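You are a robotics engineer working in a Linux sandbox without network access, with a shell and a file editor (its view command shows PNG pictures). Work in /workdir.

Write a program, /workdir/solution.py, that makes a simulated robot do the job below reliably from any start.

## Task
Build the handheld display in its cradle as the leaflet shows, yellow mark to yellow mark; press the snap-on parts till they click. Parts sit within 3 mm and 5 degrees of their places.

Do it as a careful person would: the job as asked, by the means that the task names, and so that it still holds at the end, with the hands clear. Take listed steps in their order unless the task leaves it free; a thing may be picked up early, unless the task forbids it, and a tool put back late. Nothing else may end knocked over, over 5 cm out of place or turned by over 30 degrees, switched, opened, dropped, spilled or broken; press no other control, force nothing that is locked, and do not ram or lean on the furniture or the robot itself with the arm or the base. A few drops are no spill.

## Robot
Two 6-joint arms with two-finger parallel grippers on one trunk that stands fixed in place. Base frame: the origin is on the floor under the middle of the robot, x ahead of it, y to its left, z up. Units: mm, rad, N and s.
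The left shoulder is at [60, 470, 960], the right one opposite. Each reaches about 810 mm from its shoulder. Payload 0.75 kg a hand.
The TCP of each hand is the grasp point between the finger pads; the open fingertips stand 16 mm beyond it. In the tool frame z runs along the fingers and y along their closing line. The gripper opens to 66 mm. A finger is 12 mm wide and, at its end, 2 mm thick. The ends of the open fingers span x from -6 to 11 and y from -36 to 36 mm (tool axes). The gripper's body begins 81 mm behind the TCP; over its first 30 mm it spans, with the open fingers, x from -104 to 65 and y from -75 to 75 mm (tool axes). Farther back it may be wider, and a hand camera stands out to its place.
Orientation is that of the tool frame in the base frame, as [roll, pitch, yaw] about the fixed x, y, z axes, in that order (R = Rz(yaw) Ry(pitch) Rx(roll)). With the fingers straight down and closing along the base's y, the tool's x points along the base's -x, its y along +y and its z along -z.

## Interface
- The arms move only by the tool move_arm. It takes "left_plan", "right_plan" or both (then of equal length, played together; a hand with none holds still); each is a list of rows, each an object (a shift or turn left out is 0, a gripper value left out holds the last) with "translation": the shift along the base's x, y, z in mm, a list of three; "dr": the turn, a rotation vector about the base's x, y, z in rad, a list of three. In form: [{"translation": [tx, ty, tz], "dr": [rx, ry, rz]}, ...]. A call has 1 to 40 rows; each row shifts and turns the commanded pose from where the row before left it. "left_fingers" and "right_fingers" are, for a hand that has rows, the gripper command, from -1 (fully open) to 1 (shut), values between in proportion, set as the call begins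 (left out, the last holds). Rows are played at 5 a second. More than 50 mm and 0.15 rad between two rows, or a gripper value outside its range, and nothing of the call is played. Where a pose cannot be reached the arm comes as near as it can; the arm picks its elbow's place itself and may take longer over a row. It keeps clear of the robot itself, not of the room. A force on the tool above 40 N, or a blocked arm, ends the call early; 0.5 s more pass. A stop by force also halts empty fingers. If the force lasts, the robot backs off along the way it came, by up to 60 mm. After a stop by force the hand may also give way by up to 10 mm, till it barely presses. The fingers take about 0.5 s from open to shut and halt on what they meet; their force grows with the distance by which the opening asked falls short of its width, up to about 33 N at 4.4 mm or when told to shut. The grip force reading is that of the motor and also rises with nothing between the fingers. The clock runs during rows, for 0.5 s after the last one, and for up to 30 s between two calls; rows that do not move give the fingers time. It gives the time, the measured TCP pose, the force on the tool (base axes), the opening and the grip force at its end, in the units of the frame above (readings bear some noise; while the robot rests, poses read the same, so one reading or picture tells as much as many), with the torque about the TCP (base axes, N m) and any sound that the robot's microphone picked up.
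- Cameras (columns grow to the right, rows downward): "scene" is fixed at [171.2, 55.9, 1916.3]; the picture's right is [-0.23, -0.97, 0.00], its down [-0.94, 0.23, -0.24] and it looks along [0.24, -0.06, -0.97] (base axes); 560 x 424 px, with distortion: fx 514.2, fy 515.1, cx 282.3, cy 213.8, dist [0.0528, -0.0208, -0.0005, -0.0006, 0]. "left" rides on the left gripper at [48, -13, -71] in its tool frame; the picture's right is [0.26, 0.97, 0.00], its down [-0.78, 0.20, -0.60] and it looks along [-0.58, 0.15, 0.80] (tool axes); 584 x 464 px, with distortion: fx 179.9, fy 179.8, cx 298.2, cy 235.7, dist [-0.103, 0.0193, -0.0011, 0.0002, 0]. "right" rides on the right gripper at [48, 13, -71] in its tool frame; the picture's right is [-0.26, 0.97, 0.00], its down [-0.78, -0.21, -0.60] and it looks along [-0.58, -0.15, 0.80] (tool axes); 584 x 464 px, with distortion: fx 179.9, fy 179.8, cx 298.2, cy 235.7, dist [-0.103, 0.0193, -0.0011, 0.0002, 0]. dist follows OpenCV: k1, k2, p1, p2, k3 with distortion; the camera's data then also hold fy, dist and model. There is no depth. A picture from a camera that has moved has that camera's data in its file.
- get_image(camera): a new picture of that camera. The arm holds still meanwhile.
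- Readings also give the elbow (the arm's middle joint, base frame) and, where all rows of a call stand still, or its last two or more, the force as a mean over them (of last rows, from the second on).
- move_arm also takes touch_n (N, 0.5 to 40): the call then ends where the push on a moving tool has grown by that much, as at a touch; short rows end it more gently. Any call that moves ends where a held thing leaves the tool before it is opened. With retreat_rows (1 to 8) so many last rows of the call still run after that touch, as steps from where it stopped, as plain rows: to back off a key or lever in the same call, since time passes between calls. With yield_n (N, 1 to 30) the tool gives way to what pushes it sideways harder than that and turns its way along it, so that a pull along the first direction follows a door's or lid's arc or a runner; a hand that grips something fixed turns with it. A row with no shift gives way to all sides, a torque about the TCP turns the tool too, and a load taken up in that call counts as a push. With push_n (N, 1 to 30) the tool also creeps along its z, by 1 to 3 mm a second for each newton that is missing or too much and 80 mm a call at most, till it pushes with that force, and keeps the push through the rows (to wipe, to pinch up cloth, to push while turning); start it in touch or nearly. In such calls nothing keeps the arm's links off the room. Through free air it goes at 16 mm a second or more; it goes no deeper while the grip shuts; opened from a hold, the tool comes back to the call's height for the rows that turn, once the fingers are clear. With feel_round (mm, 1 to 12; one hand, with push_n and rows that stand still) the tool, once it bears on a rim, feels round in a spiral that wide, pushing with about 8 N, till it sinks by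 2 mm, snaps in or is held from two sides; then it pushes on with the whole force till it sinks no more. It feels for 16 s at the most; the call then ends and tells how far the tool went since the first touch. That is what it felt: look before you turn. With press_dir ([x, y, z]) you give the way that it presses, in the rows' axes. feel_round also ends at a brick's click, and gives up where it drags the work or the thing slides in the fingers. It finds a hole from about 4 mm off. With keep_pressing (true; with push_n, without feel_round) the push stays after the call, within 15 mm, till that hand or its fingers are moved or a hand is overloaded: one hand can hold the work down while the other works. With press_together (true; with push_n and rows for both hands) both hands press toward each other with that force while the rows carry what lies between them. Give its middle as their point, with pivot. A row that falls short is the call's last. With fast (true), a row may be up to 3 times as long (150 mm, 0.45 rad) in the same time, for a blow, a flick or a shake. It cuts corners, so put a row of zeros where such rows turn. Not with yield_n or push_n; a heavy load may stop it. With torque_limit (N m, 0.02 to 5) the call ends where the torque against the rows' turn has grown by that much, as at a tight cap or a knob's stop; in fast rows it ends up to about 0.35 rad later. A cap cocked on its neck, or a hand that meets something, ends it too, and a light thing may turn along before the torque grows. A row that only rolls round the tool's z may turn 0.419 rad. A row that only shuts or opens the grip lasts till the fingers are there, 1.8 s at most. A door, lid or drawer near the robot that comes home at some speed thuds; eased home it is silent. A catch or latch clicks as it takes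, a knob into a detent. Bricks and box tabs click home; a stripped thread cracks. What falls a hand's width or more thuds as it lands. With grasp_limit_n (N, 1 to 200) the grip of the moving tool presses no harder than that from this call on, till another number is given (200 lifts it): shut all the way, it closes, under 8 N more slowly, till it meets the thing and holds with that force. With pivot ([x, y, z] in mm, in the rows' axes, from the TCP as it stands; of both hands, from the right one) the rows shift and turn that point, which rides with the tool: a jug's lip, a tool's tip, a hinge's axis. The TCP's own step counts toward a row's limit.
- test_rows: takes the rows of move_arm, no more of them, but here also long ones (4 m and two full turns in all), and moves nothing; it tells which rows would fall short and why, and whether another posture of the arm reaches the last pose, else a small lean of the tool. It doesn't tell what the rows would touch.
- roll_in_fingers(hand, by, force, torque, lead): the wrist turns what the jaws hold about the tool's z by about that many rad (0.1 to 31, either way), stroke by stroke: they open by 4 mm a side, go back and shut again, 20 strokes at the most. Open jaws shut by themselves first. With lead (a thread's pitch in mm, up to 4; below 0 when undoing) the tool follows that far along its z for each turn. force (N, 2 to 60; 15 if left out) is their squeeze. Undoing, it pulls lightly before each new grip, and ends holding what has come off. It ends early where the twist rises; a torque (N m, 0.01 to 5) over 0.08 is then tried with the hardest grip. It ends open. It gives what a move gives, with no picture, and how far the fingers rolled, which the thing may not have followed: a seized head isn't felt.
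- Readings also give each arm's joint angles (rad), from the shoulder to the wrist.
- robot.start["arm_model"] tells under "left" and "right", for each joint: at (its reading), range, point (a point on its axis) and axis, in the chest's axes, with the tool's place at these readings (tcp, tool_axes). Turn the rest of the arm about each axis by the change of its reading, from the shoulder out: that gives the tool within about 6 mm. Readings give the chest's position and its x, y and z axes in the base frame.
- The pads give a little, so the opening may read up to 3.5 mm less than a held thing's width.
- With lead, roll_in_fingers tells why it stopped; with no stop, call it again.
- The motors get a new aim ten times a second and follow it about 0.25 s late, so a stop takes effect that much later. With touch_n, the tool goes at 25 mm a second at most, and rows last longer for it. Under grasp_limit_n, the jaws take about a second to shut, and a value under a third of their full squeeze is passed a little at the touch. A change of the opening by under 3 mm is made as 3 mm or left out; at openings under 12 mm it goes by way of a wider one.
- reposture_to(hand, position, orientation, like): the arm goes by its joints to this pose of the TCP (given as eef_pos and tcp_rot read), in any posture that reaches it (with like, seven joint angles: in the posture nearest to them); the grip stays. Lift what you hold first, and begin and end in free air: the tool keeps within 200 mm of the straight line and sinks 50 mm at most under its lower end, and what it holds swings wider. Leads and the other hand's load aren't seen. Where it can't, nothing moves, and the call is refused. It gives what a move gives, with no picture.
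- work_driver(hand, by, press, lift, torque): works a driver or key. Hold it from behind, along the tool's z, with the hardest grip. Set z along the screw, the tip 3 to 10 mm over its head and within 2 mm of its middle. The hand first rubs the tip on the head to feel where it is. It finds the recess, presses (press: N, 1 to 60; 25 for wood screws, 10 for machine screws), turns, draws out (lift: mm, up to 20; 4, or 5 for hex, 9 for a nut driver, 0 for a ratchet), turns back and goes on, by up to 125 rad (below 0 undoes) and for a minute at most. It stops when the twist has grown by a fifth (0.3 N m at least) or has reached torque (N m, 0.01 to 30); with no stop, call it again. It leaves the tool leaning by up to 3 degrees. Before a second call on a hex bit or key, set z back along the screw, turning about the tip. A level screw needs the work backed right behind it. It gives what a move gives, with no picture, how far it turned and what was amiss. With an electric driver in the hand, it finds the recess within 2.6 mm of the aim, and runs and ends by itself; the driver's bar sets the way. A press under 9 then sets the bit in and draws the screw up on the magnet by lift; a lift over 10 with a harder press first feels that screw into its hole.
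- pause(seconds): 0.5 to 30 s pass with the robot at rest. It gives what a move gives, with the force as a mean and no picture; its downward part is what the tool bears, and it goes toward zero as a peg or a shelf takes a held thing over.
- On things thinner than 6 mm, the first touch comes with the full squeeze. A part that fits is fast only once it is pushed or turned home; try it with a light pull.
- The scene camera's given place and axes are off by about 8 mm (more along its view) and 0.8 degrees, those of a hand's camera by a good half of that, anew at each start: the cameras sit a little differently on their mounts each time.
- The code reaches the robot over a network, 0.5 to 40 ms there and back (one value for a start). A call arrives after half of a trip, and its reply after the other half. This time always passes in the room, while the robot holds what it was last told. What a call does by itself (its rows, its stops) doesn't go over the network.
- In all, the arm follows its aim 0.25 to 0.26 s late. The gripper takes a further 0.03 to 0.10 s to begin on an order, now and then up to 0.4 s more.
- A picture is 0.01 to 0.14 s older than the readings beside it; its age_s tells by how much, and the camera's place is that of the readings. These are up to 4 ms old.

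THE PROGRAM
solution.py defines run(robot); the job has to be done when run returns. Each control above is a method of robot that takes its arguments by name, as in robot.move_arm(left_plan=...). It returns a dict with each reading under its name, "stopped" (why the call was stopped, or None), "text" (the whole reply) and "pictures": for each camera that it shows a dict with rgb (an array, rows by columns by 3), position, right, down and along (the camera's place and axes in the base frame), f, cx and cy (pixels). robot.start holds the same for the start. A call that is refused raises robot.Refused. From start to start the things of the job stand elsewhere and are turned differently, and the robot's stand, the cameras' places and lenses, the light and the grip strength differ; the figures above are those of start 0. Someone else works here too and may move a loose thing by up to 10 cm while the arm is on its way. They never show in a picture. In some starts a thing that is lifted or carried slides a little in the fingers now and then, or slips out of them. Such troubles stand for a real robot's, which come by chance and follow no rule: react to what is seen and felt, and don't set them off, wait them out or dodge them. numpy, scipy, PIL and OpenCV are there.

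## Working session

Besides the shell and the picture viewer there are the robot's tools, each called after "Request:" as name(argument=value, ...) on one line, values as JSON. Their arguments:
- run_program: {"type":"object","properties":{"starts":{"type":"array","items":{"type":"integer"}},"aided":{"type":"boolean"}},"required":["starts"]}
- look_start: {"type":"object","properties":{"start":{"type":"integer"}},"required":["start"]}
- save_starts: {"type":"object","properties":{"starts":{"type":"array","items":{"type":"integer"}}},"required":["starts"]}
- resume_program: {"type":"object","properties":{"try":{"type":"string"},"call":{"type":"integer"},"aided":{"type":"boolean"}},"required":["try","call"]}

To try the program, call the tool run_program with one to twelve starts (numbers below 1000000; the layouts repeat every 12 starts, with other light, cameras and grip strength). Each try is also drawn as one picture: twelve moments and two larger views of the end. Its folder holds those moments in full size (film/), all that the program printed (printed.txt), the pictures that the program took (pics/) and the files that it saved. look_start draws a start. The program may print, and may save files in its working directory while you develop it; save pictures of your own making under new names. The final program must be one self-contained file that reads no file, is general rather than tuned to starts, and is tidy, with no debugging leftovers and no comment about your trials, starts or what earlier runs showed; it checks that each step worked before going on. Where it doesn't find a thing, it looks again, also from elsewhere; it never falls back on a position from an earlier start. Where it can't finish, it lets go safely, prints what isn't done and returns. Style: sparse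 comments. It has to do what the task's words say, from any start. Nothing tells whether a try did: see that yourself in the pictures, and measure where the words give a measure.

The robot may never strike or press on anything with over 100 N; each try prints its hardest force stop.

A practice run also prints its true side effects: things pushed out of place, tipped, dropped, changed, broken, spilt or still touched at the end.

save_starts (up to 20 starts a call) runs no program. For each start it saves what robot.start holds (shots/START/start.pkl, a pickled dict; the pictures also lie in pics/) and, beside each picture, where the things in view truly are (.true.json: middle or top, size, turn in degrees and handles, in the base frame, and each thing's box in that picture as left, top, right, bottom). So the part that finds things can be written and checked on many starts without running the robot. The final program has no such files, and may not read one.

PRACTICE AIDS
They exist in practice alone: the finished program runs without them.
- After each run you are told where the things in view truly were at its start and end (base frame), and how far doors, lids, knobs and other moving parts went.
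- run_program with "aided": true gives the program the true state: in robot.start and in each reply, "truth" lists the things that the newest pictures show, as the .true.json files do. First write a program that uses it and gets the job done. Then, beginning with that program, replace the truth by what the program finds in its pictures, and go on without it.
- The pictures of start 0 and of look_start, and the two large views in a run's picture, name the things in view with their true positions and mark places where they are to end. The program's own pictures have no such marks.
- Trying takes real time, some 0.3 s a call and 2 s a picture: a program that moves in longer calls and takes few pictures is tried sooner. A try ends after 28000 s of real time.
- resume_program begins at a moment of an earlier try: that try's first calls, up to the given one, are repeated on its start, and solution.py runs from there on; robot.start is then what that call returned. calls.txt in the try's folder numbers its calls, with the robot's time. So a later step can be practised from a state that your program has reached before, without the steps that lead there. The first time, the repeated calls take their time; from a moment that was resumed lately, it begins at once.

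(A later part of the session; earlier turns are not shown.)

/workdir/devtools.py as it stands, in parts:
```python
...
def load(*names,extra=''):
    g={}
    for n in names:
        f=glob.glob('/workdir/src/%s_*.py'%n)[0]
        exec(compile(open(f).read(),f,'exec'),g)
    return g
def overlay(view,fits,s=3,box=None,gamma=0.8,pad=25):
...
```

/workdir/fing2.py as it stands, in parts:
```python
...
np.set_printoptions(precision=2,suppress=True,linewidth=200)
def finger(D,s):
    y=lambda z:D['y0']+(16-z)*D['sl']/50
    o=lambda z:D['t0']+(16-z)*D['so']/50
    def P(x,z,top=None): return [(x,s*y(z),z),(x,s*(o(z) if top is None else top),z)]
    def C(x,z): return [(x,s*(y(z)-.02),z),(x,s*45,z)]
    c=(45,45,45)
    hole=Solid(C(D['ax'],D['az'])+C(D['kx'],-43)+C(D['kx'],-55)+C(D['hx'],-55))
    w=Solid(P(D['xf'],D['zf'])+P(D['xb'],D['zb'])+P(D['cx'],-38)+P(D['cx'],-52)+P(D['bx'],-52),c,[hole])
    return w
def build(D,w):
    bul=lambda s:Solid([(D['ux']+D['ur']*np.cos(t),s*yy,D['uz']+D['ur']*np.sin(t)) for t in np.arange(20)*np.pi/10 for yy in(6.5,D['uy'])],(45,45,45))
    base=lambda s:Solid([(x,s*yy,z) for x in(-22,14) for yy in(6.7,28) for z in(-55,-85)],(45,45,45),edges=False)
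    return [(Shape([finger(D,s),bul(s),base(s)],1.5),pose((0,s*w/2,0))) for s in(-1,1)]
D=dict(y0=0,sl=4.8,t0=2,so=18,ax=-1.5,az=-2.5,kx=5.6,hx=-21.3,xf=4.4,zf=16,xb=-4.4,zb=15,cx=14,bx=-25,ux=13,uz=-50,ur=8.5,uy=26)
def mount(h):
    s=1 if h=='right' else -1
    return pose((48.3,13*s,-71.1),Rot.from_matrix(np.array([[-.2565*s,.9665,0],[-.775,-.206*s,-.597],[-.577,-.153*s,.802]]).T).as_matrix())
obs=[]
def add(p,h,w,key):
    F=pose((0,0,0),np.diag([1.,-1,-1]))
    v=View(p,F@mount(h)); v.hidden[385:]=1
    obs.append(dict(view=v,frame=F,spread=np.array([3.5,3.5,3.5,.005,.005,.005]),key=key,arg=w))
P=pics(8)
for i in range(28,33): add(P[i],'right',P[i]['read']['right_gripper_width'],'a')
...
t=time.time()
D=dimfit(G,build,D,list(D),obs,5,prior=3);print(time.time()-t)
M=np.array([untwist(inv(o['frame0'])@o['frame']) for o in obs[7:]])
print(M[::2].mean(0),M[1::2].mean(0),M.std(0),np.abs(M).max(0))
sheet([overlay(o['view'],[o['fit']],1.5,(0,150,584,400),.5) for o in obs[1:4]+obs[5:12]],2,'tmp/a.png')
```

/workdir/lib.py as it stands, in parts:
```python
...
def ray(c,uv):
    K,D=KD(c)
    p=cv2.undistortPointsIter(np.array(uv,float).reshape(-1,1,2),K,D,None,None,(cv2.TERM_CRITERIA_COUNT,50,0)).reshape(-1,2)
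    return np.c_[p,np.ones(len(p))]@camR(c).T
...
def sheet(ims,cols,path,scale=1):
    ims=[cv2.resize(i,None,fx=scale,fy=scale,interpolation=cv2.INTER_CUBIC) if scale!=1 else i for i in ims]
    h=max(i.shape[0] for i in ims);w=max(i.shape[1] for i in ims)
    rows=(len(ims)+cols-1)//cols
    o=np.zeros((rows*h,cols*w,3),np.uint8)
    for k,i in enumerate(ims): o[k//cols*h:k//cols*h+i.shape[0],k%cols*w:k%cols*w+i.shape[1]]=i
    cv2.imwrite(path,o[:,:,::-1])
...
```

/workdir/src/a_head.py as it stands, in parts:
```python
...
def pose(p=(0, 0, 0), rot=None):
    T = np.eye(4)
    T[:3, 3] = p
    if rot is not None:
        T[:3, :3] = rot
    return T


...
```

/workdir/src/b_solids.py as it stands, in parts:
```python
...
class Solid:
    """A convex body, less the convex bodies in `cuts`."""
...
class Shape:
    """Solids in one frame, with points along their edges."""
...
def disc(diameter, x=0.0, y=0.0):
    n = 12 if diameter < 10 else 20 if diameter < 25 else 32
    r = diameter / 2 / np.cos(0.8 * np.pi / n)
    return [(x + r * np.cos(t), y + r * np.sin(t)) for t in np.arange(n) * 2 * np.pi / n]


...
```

View /workdir/tmp/a.png

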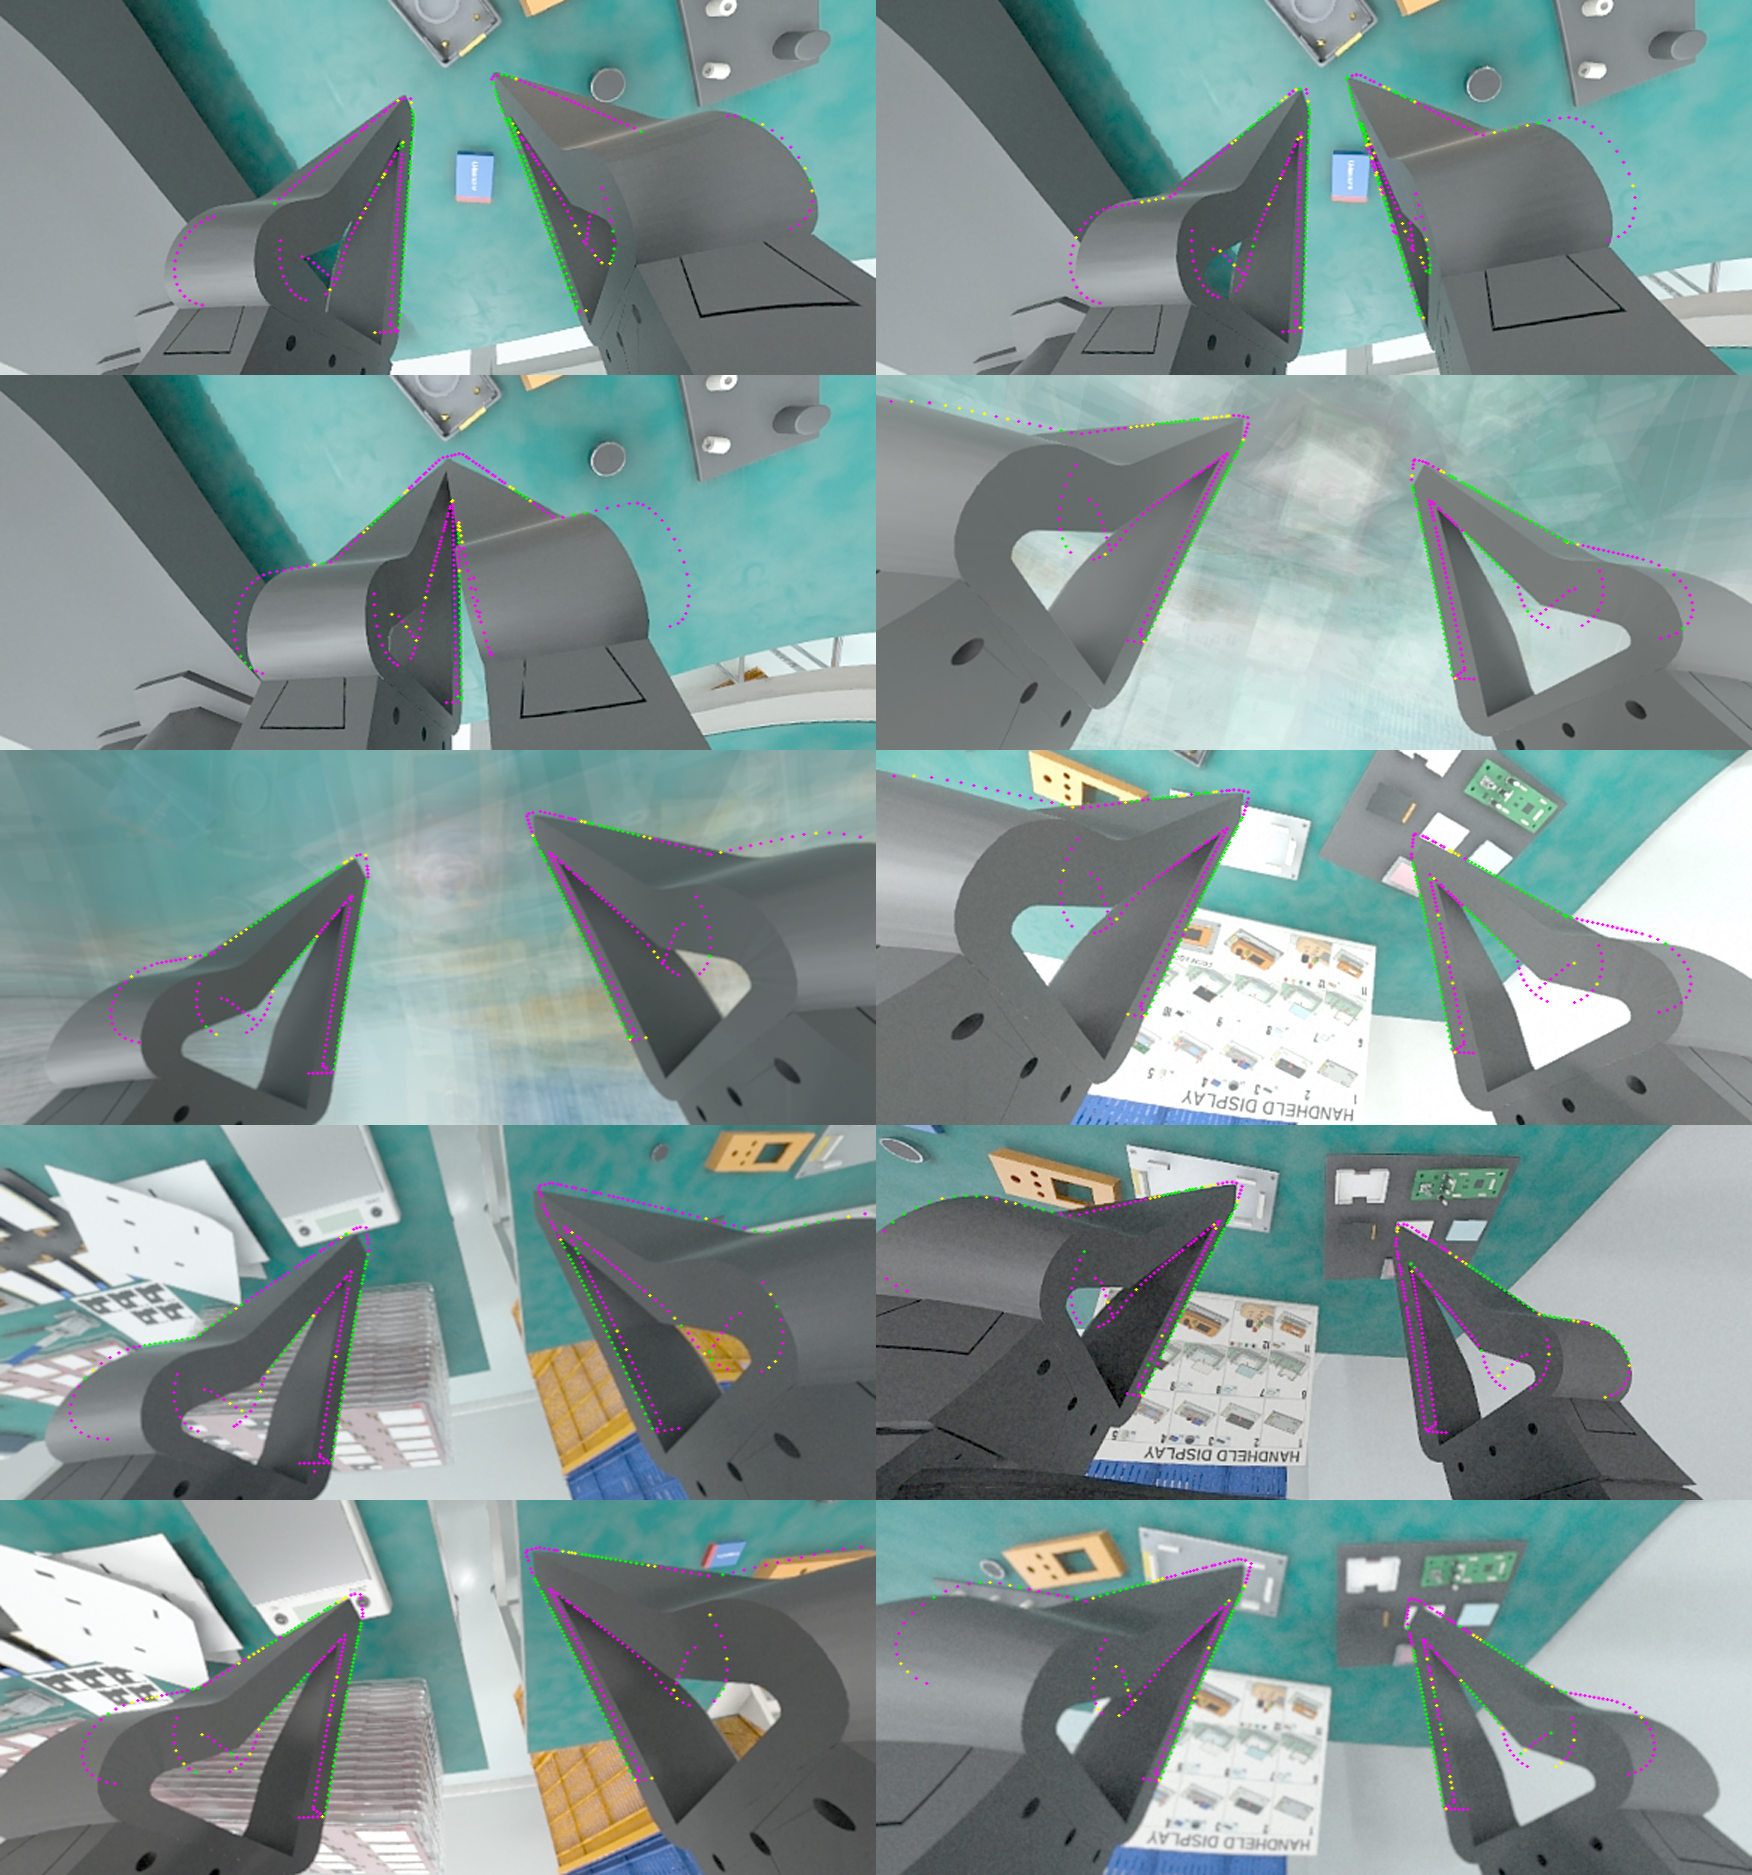

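```bash
cd /workdir; cat > fing3.py <<'EOF'
from lib import *
np.set_printoptions(precision=1,suppress=True,linewidth=200)
cm=pickle.load(open('tmp/cm.pkl','rb'));o=np.array(cm['position'])
Lp=lambda X,Y:(50+X/3.8-.5,200+Y/3.8-.5)
Rp=lambda X,Y:(340+(X-927)/3.8-.5,180+Y/3.8-.5)
def inner(uv,s):
    d=ray(cm,uv)[0];t=np.linspace(10,150,5000);P=o+d*t[:,None]
    return P[np.argmin(np.abs(s*P[:,1]-33-np.minimum((16-P[:,2])*.095,6.7)))]
for n,s,f,pts in (('Lfront',-1,Lp,[(736,76),(600,208),(475,330),(430,340),(350,358),(290,400),(258,450),(251,500),(262,555),(296,593)]),('Lback',-1,Lp,[(763,127),(722,400),(683,660),(672,700),(650,725),(616,732),(572,899)]),('Lhole',-1,Lp,[(713,185),(510,435),(365,492),(345,510),(341,541),(627,688)]),
  ('Rfront',1,Rp,[(1001,43),(1305,211),(1400,197),(1470,200),(1540,232),(1600,295),(1632,370),(1640,430),(1630,486)]),('Rback',1,Rp,[(1005,107),(1150,400),(1280,670),(1310,712),(1335,729),(1361,733)]),('Rhole',1,Rp,[(1060,146),(1322,353),(1490,372),(1525,398),(1535,438),(1333,679)])):
    print(n,[tuple(np.round(inner(f(*p),s)[[0,2]],1).tolist()) for p in pts])
for s,f,pts in ((-1,Lp,[(540,205),(345,335),(300,348),(200,362),(130,395),(75,460),(50,535),(60,580),(88,607),(0,690)]),(1,Rp,[(1015,42),(1280,88),(1560,137),(1700,108),(1850,95)])):
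  for p in pts:
    d=ray(cm,f(*p))[0]
    print(p,[ (y,*np.round((o+d*(s*(33+y)-o[1])/d[1])[[0,2]],1).tolist()) for y in (2,10,14,18,22,26,30)])
EOF
python3 fing3.py
```

```text
Lfront [(4.3, 15.7), (10.9, -19.9), (14.6, -38.4), (17.3, -41.4), (21.5, -46.1), (22.8, -50.2), (22.3, -53.4), (20.6, -55.7), (17.9, -57.9), (14.6, -58.8)]
Lback [(-5.7, 15.9), (-20.4, -23.3), (-29.4, -50.5), (-29.6, -54.3), (-26.8, -57.1), (-21.5, -58.7), (-21.9, -70.2)]
Lhole [(-2.0, -2.0), (6.0, -43.0), (14.4, -52.2), (14.9, -53.7), (13.8, -55.3), (-21.4, -55.1)]
Rfront [(4.0, 17.2), (15.2, -38.7), (20.5, -44.6), (22.7, -48.1), (23.3, -51.3), (22.2, -54.3), (20.2, -56.6), (18.1, -58.0), (15.5, -59.0)]
Rback [(-6.6, 17.6), (-22.4, -25.1), (-30.6, -51.4), (-29.4, -55.3), (-26.1, -57.5), (-21.8, -58.8)]
Rhole [(-2.3, -1.2), (6.2, -43.2), (14.9, -52.4), (15.1, -54.2), (13.7, -55.5), (-21.5, -55.0)]
(540, 205) [(2, 18.0, -27.3), (10, 12.8, -19.6), (14, 10.2, -15.8), (18, 7.7, -11.9), (22, 5.1, -8.1), (26, 2.5, -4.2), (30, -0.1, -0.3)]
(345, 335) [(2, 24.7, -47.1), (10, 20.7, -42.9), (14, 18.7, -40.7), (18, 16.7, -38.6), (22, 14.7, -36.4), (26, 12.7, -34.3), (30, 10.7, -32.2)]
(300, 348) [(2, 26.5, -49.5), (10, 22.8, -45.6), (14, 20.9, -43.6), (18, 19.1, -41.7), (22, 17.2, -39.8), (26, 15.4, -37.8), (30, 13.5, -35.9)]
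(200, 362) [(2, 30.1, -53.1), (10, 27.1, -49.9), (14, 25.5, -48.2), (18, 24.0, -46.6), (22, 22.5, -45.0), (26, 21.0, -43.3), (30, 19.4, -41.7)]
(130, 395) [(2, 31.4, -55.9), (10, 28.6, -53.1), (14, 27.1, -51.8), (18, 25.7, -50.4), (22, 24.3, -49.0), (26, 22.9, -47.6), (30, 21.4, -46.2)]
(75, 460) [(2, 30.9, -58.9), (10, 28.0, -56.7), (14, 26.5, -55.6), (18, 25.1, -54.4), (22, 23.6, -53.3), (26, 22.1, -52.2), (30, 20.7, -51.1)]
(50, 535) [(2, 29.3, -61.4), (10, 26.1, -59.6), (14, 24.5, -58.7), (18, 22.8, -57.8), (22, 21.2, -56.9), (26, 19.6, -56.0), (30, 18.0, -55.1)]
(60, 580) [(2, 27.6, -62.6), (10, 24.1, -61.0), (14, 22.3, -60.2), (18, 20.6, -59.4), (22, 18.8, -58.6), (26, 17.1, -57.8), (30, 15.3, -57.0)]
(88, 607) [(2, 25.9, -63.2), (10, 22.1, -61.7), (14, 20.2, -60.9), (18, 18.3, -60.2), (22, 16.4, -59.4), (26, 14.5, -58.7), (30, 12.6, -57.9)]
(0, 690) [(2, 26.0, -65.8), (10, 22.3, -64.8), (14, 20.4, -64.2), (18, 18.5, -63.7), (22, 16.6, -63.2), (26, 14.7, -62.7), (30, 12.8, -62.1)]
(1015, 42) [(2, 3.3, 17.8), (10, -11.7, 48.0), (14, -19.1, 63.2), (18, -26.6, 78.3), (22, -34.1, 93.4), (26, -41.6, 108.5), (30, -49.1, 123.6)]
(1280, 88) [(2, 24.8, -38.5), (10, 17.1, -27.3), (14, 13.2, -21.7), (18, 9.4, -16.1), (22, 5.5, -10.4), (26, 1.6, -4.8), (30, -2.2, 0.8)]
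(1560, 137) [(2, 30.7, -53.7), (10, 25.0, -47.5), (14, 22.1, -44.5), (18, 19.2, -41.4), (22, 16.4, -38.3), (26, 13.5, -35.3), (30, 10.6, -32.2)]
(1700, 108) [(2, 33.5, -56.6), (10, 28.6, -51.4), (14, 26.2, -48.8), (18, 23.8, -46.3), (22, 21.4, -43.7), (26, 18.9, -41.1), (30, 16.5, -38.5)]
(1850, 95) [(2, 34.8, -58.6), (10, 30.5, -54.1), (14, 28.3, -51.9), (18, 26.1, -49.7), (22, 23.9, -47.4), (26, 21.7, -45.2), (30, 19.5, -42.9)]
```

```bash
cd /workdir; python3 - <<'EOF'
s=open('fing2.py').read()
a=s.index('def finger');b=s.index('def mount')
s=s[:a]+'''def build(D,w):
    def finger(s):
        y=lambda z:D['y0']+(16-z)*D['sl']/50
        o=lambda z:D['t0']+(16-z)*D['so']/50
        P=lambda x,z:[(x,s*y(z),z),(x,s*o(z),z)]
        c=(15,15,15)
        wedge=Solid(P(D['xf'],16)+P(D['xb'],16)+P(D['cx'],-40)+P(14,-50)+P(D['bx'],-50),c)
        bul=Solid([(x,s*yy,z) for x,z in disc(2*D['ur'],D['ux'],D['uz']) for yy in(6.5,D['uy']+(D['uz']-z)*D['us']/10)],c)
        heel=Solid([(x,s*yy,z) for x,z in [(D['bx'],-50),(D['hx'],-54.5),(-27,D['hz']),(-21,-58.8),(14,-58.8),(14,-50)] for yy in(6.5,25)],c,edges=False)
        base=Solid([(x,s*yy,z) for x in(-22,14) for yy in(6.7,26) for z in(-55,-85)],c,edges=False)
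        return Shape([wedge,bul,heel,base],1.5)
    return [(finger(s),pose((0,s*w/2,0))) for s in(-1,1)]
D=dict(y0=0,sl=4.8,t0=1.5,so=19,xf=4.3,xb=-6,cx=15,bx=-29.8,ux=14.5,uz=-50.5,ur=8.6,uy=24.5,us=1.0,hx=-29.6,hz=-57)
'''+s[b:]
s=s.replace("list(D),obs,5,prior=3)","[k for k in D if k not in('xf','hx','hz')],obs,5,prior=3,first=(4,2,1))")
s=s.replace("sheet([overlay(o['view'],[o['fit']],1.5,(0,150,584,400),.5) for o in obs[1:4]+obs[5:12]],2,'tmp/a.png')","sheet([overlay(o['view'],[o['fit']],1.5,(0,150,584,400),.5) for o in obs[1:4:2]+obs[5:7]+sorted(obs,key=lambda o:o['fit'].score)[:2]],2,'tmp/a.png')")
open('fing2.py','w').write(s)
EOF
python3 fing2.py
```

```text
scores 0.60 0.60 0.61 0.41 0.57 0.67 0.70 0.61 0.55 0.61 0.62 0.63 0.55 0.59 0.59 0.62 0.65 0.58 0.67 0.56 0.62 0.53 0.65 0.64 0.64 0.59 0.62 0.57 0.66 0.59 0.65 0.62 0.60 0.63 0.60 0.60 0.63 0.63 0.67 0.69 0.69 0.58 0.72 0.61 0.59 0.59 0.63 0.61 0.59 0.67 0.62 0.57 0.64 0.41 0.56 0.64 0.67 0.66 0.54 0.60 0.67 0.63 0.71 0.60 0.62 0.27 0.68 0.59 0.63 0.62 0.70
scores 0.65 0.68 0.64 0.62 0.61 0.71 0.77 0.66 0.61 0.67 0.68 0.71 0.65 0.62 0.64 0.69 0.71 0.63 0.74 0.61 0.65 0.60 0.71 0.69 0.70 0.71 0.68 0.62 0.71 0.66 0.69 0.68 0.68 0.67 0.69 0.66 0.67 0.66 0.73 0.74 0.73 0.67 0.75 0.63 0.66 0.65 0.70 0.68 0.66 0.71 0.65 0.61 0.70 0.53 0.65 0.68 0.72 0.71 0.57 0.62 0.72 0.67 0.75 0.64 0.68 0.45 0.71 0.67 0.68 0.67 0.74
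y0=-0.10(0.05), sl=4.59(0.06), t0=1.94(0.23), so=20.24(0.34), xb=-5.39(0.12), cx=16.08(0.13), bx=-28.18(0.18), ux=14.59(0.13), uz=-49.78(0.07), ur=9.17(0.07), uy=24.87(0.14), us=0.83(0.15)
21.65990376472473
[ 4.63 -0.36  0.41  0.   -0.   -0.  ] [ 2.88 -0.4   0.01  0.    0.   -0.  ] [4.25 2.35 3.77 0.   0.   0.01] [13.62  5.92  8.79  0.01  0.01  0.02]
```

View /workdir/tmp/a.png

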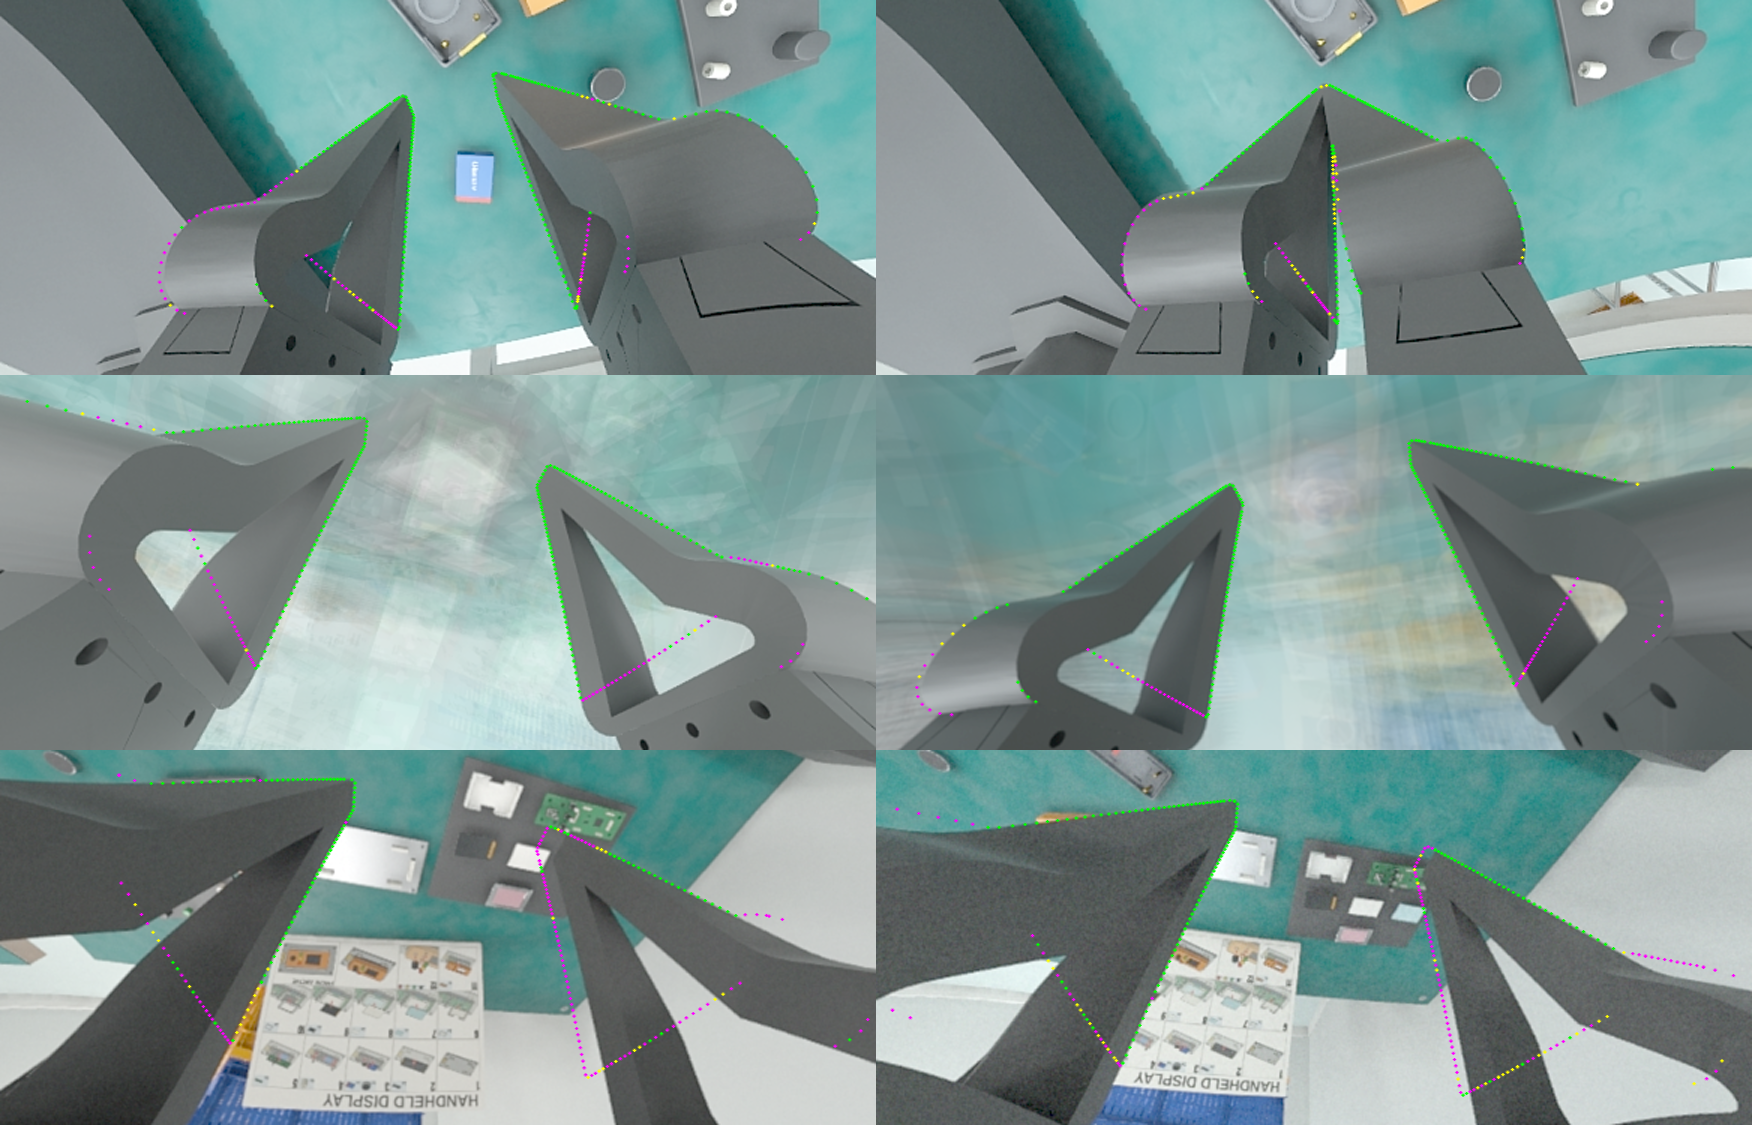

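```bash
cd /workdir && ls -la . src runs && cat src/a_head.py src/b_solids.py
```

```text
.:
total 96
drwxr-xr-x  8 agent agent 4096 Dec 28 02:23 .
drwxr-xr-x 22 root  root  4096 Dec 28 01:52 ..
-rw-r--r--  1 agent agent  429 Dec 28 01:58 devlog.py
-rw-r--r--  1 agent agent 4373 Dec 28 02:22 devtools.py
-rw-r--r--  1 agent agent 1687 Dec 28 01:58 exp1.py
-rw-r--r--  1 agent agent 2792 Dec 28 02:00 exp2.py
-rw-r--r--  1 agent agent 1077 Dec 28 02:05 exp3.py
-rw-r--r--  1 agent agent 3129 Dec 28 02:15 exp4.py
-rw-r--r--  1 agent agent 1706 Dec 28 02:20 fing1.py
-rw-r--r--  1 agent agent 2271 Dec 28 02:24 fing2.py
-rw-r--r--  1 agent agent 1389 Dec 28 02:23 fing3.py
-rw-r--r--  1 agent agent 1252 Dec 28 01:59 kin.py
-rw-r--r--  1 agent agent 3469 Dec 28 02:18 lib.py
drwxr-xr-x  2 agent agent 4096 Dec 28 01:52 pics
-rw-r--r--  1 agent agent  917 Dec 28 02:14 plot3.py
drwxr-xr-x  8 agent agent 4096 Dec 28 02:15 runs
drwxr-xr-x 34 agent agent 4096 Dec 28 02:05 shots
-rw-r--r--  1 agent agent 4810 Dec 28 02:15 solution.py
drwxr-xr-x  2 agent agent 4096 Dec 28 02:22 src
drwxr-xr-x  3 agent agent 4096 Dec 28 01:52 start0
drwxr-xr-x  2 agent agent 4096 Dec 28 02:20 tmp

runs:
total 32
drwxr-xr-x 8 agent agent 4096 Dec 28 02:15 .
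drwxr-xr-x 8 agent agent 4096 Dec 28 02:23 ..
drwxr-xr-x 3 agent agent 4096 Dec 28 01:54 002_start1
drwxr-xr-x 4 agent agent 4096 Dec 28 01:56 003_start0
drwxr-xr-x 4 agent agent 4096 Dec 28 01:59 004_start0
drwxr-xr-x 4 agent agent 4096 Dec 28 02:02 005_start0
drwxr-xr-x 4 agent agent 4096 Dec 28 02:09 007_start4
drwxr-xr-x 4 agent agent 4096 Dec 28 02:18 008_start4

src:
total 32
drwxr-xr-x 2 agent agent  4096 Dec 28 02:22 .
drwxr-xr-x 8 agent agent  4096 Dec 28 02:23 ..
-rw-r--r-- 1 agent agent  1357 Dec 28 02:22 a_head.py
-rw-r--r-- 1 agent agent  4647 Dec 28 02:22 b_solids.py
-rw-r--r-- 1 agent agent 10006 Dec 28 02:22 d_vision.py
"""Assembles the handheld display in its cradle, guided by the two hand cameras."""
import cv2
import numpy as np
from numpy.lib.stride_tricks import sliding_window_view
from scipy.ndimage import gaussian_filter1d
from scipy.optimize import least_squares
from scipy.spatial import ConvexHull
from scipy.spatial.transform import Rotation

DEG = np.pi / 180


# ---------------------------------------------------------------- poses (4 x 4, mm)

def pose(p=(0, 0, 0), rot=None):
    T = np.eye(4)
    T[:3, 3] = p
    if rot is not None:
        T[:3, :3] = rot
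    return T


def rotation(v):
    return cv2.Rodrigues(np.asarray(v, float))[0]


def twist(d):
    return pose(d[:3], rotation(d[3:]))


def untwist(T):
    return np.r_[T[:3, 3], Rotation.from_matrix(T[:3, :3]).as_rotvec()]


def inv(T):
    return pose(-T[:3, :3].T @ T[:3, 3], T[:3, :3].T)


def apply(T, pts):
    return np.asarray(pts, float) @ T[:3, :3].T + T[:3, 3]


def flat(x, y, z, yaw=0.0):
    return pose((x, y, z), rotation((0, 0, yaw)))


def yaw_of(T):
    return np.arctan2(T[1, 0] - T[0, 1], T[0, 0] + T[1, 1])


def tilt_of(T):
    return np.arccos(np.clip(T[2, 2], -1, 1))


def shifted(T, d):
    return pose(T[:3, 3] + d, T[:3, :3])


def wrap(a, period=2 * np.pi):
    return (a + period / 2) % period - period / 2


def norm(v):
    return np.linalg.norm(v, axis=-1)


# ---------------------------------------------------------------- solid models

class Solid:
    """A convex body, less the convex bodies in `cuts`."""

    def __init__(self, pts, colour=None, cuts=(), edges=True):
        self.pts, self.cuts, self.has_edges = np.asarray(pts, float), cuts, edges
        self.colour = None if colour is None else np.asarray(colour, float)
        hull = ConvexHull(self.pts)
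        eq = hull.equations
        face = (np.abs((eq[:, None] - eq[None]) * [1, 1, 1, 0.02]).max(2) < 2e-3).argmax(1)
        self.planes = eq[np.unique(face)]
        self.centre = (self.pts.min(0) + self.pts.max(0)) / 2
        self.radius = norm(self.pts - self.centre).max()
        self.edges = sorted((*sorted(np.delete(tri, k)), eq[i, :3].tolist(), eq[j, :3].tolist())
                            for i, tri in enumerate(hull.simplices) for k, j in enumerate(hull.neighbors[i])
                            if face[i] < face[j])

    def span(self, origin, rays):
        """Where each ray enters and leaves, and the faces there."""
        slope = rays @ self.planes[:, :3].T
        slope[slope == 0] = 1e-12
        t = -(self.planes[:, :3] @ origin + self.planes[:, 3]) / slope
        near, far = np.where(slope < 0, t, -np.inf), np.where(slope > 0, t, np.inf)
        i, j, k = near.argmax(1), far.argmin(1), np.arange(len(rays))
        return near[k, i], far[k, j], self.planes[i, :3], self.planes[j, :3]

    def hit(self, origin, rays):
        t, leave, normal, _ = self.span(origin, rays)
        colour = np.tile(self.colour, (len(rays), 1))
        spans = [cut.span(origin, rays) for cut in self.cuts]
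        for _ in range(min(len(spans), 2)):
            for cut, (t0, t1, _, n1) in zip(self.cuts, spans):
                inside = (t0 <= t + 1e-6) & (t1 > t)
                t[inside], normal[inside] = t1[inside], -n1[inside]
                colour[inside] = self.colour if cut.colour is None else cut.colour
        return np.where((t < leave) & (t > 0), t, np.inf), normal, colour


class Shape:
    """Solids in one frame, with points along their edges."""

    def __init__(self, solids, step=2.5):
        self.solids, rows = solids, []
        for body in [b for s in solids for b in (s, *s.cuts) if b.has_edges]:
            for i, j, n0, n1 in body.edges:
                a, d = body.pts[i], body.pts[j] - body.pts[i]
                count = max(1, int(norm(d) / step + 0.37))
                rows += [[*(a + d * (k + 0.5) / count), *(d / count), *n0, *n1] for k in range(count)]
        rows = np.array(rows).reshape(-1, 4, 3)
        self.pts, self.along, self.n0, self.n1 = rows.transpose(1, 0, 2)
        self.sharp = (self.n0 * self.n1).sum(1) < 0.8
        self.corners = np.vstack([s.pts for s in solids])
        self.low, self.high = self.corners.min(0), self.corners.max(0)


def loft(*layers):
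    return [(x, y, z) for outline, z in layers for x, y in outline]


def rect(length, width, x=0.0, y=0.0, corner=0.0):
    a, b = length / 2, width / 2
    if not corner:
        return [(x + sx * a, y + sy * b) for sx in (-1, 1) for sy in (-1, 1)]
    return [(x + sx * (a - corner + corner * np.cos(t)), y + sy * (b - corner + corner * np.sin(t)))
            for sx in (-1, 1) for sy in (-1, 1) for t in np.linspace(0, np.pi / 2, 4)]


def disc(diameter, x=0.0, y=0.0):
    n = 12 if diameter < 10 else 20 if diameter < 25 else 32
    r = diameter / 2 / np.cos(0.8 * np.pi / n)
    return [(x + r * np.cos(t), y + r * np.sin(t)) for t in np.arange(n) * 2 * np.pi / n]


def slab(outline, z0, z1, colour=None, cuts=(), edges=True):
    return Solid(loft((outline, z0), (outline, z1)), colour, cuts, edges)


def cast(scene, origin, rays):
    """Depth, shaded colour and index in `scene` (-1: the bench) along unit rays."""
    depth = np.where(rays[:, 2] < -1e-3, (BENCH_Z - origin[2]) / np.minimum(rays[:, 2], -1e-3), 1e6)
    colour, owner = np.tile(np.array(BENCH, float), (len(rays), 1)), np.full(len(rays), -1)
    for index, (shape, T) in enumerate(scene):
        o, local = apply(inv(T), origin), rays @ T[:3, :3]
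        for solid in shape.solids:
            v = solid.centre - o
            reach = v @ v - solid.radius ** 2
            near = np.flatnonzero(local @ v > np.sqrt(reach)) if reach > 0 else np.arange(len(rays))
            if len(near):
                t, normal, albedo = solid.hit(o, local[near])
                first = t < depth[near]
                k = near[first]
                depth[k], owner[k] = t[first], index
                colour[k] = albedo[first] * (0.6 + 0.4 * np.maximum(normal[first] @ T[2, :3], 0))[:, None]
    return depth, colour, owner
```

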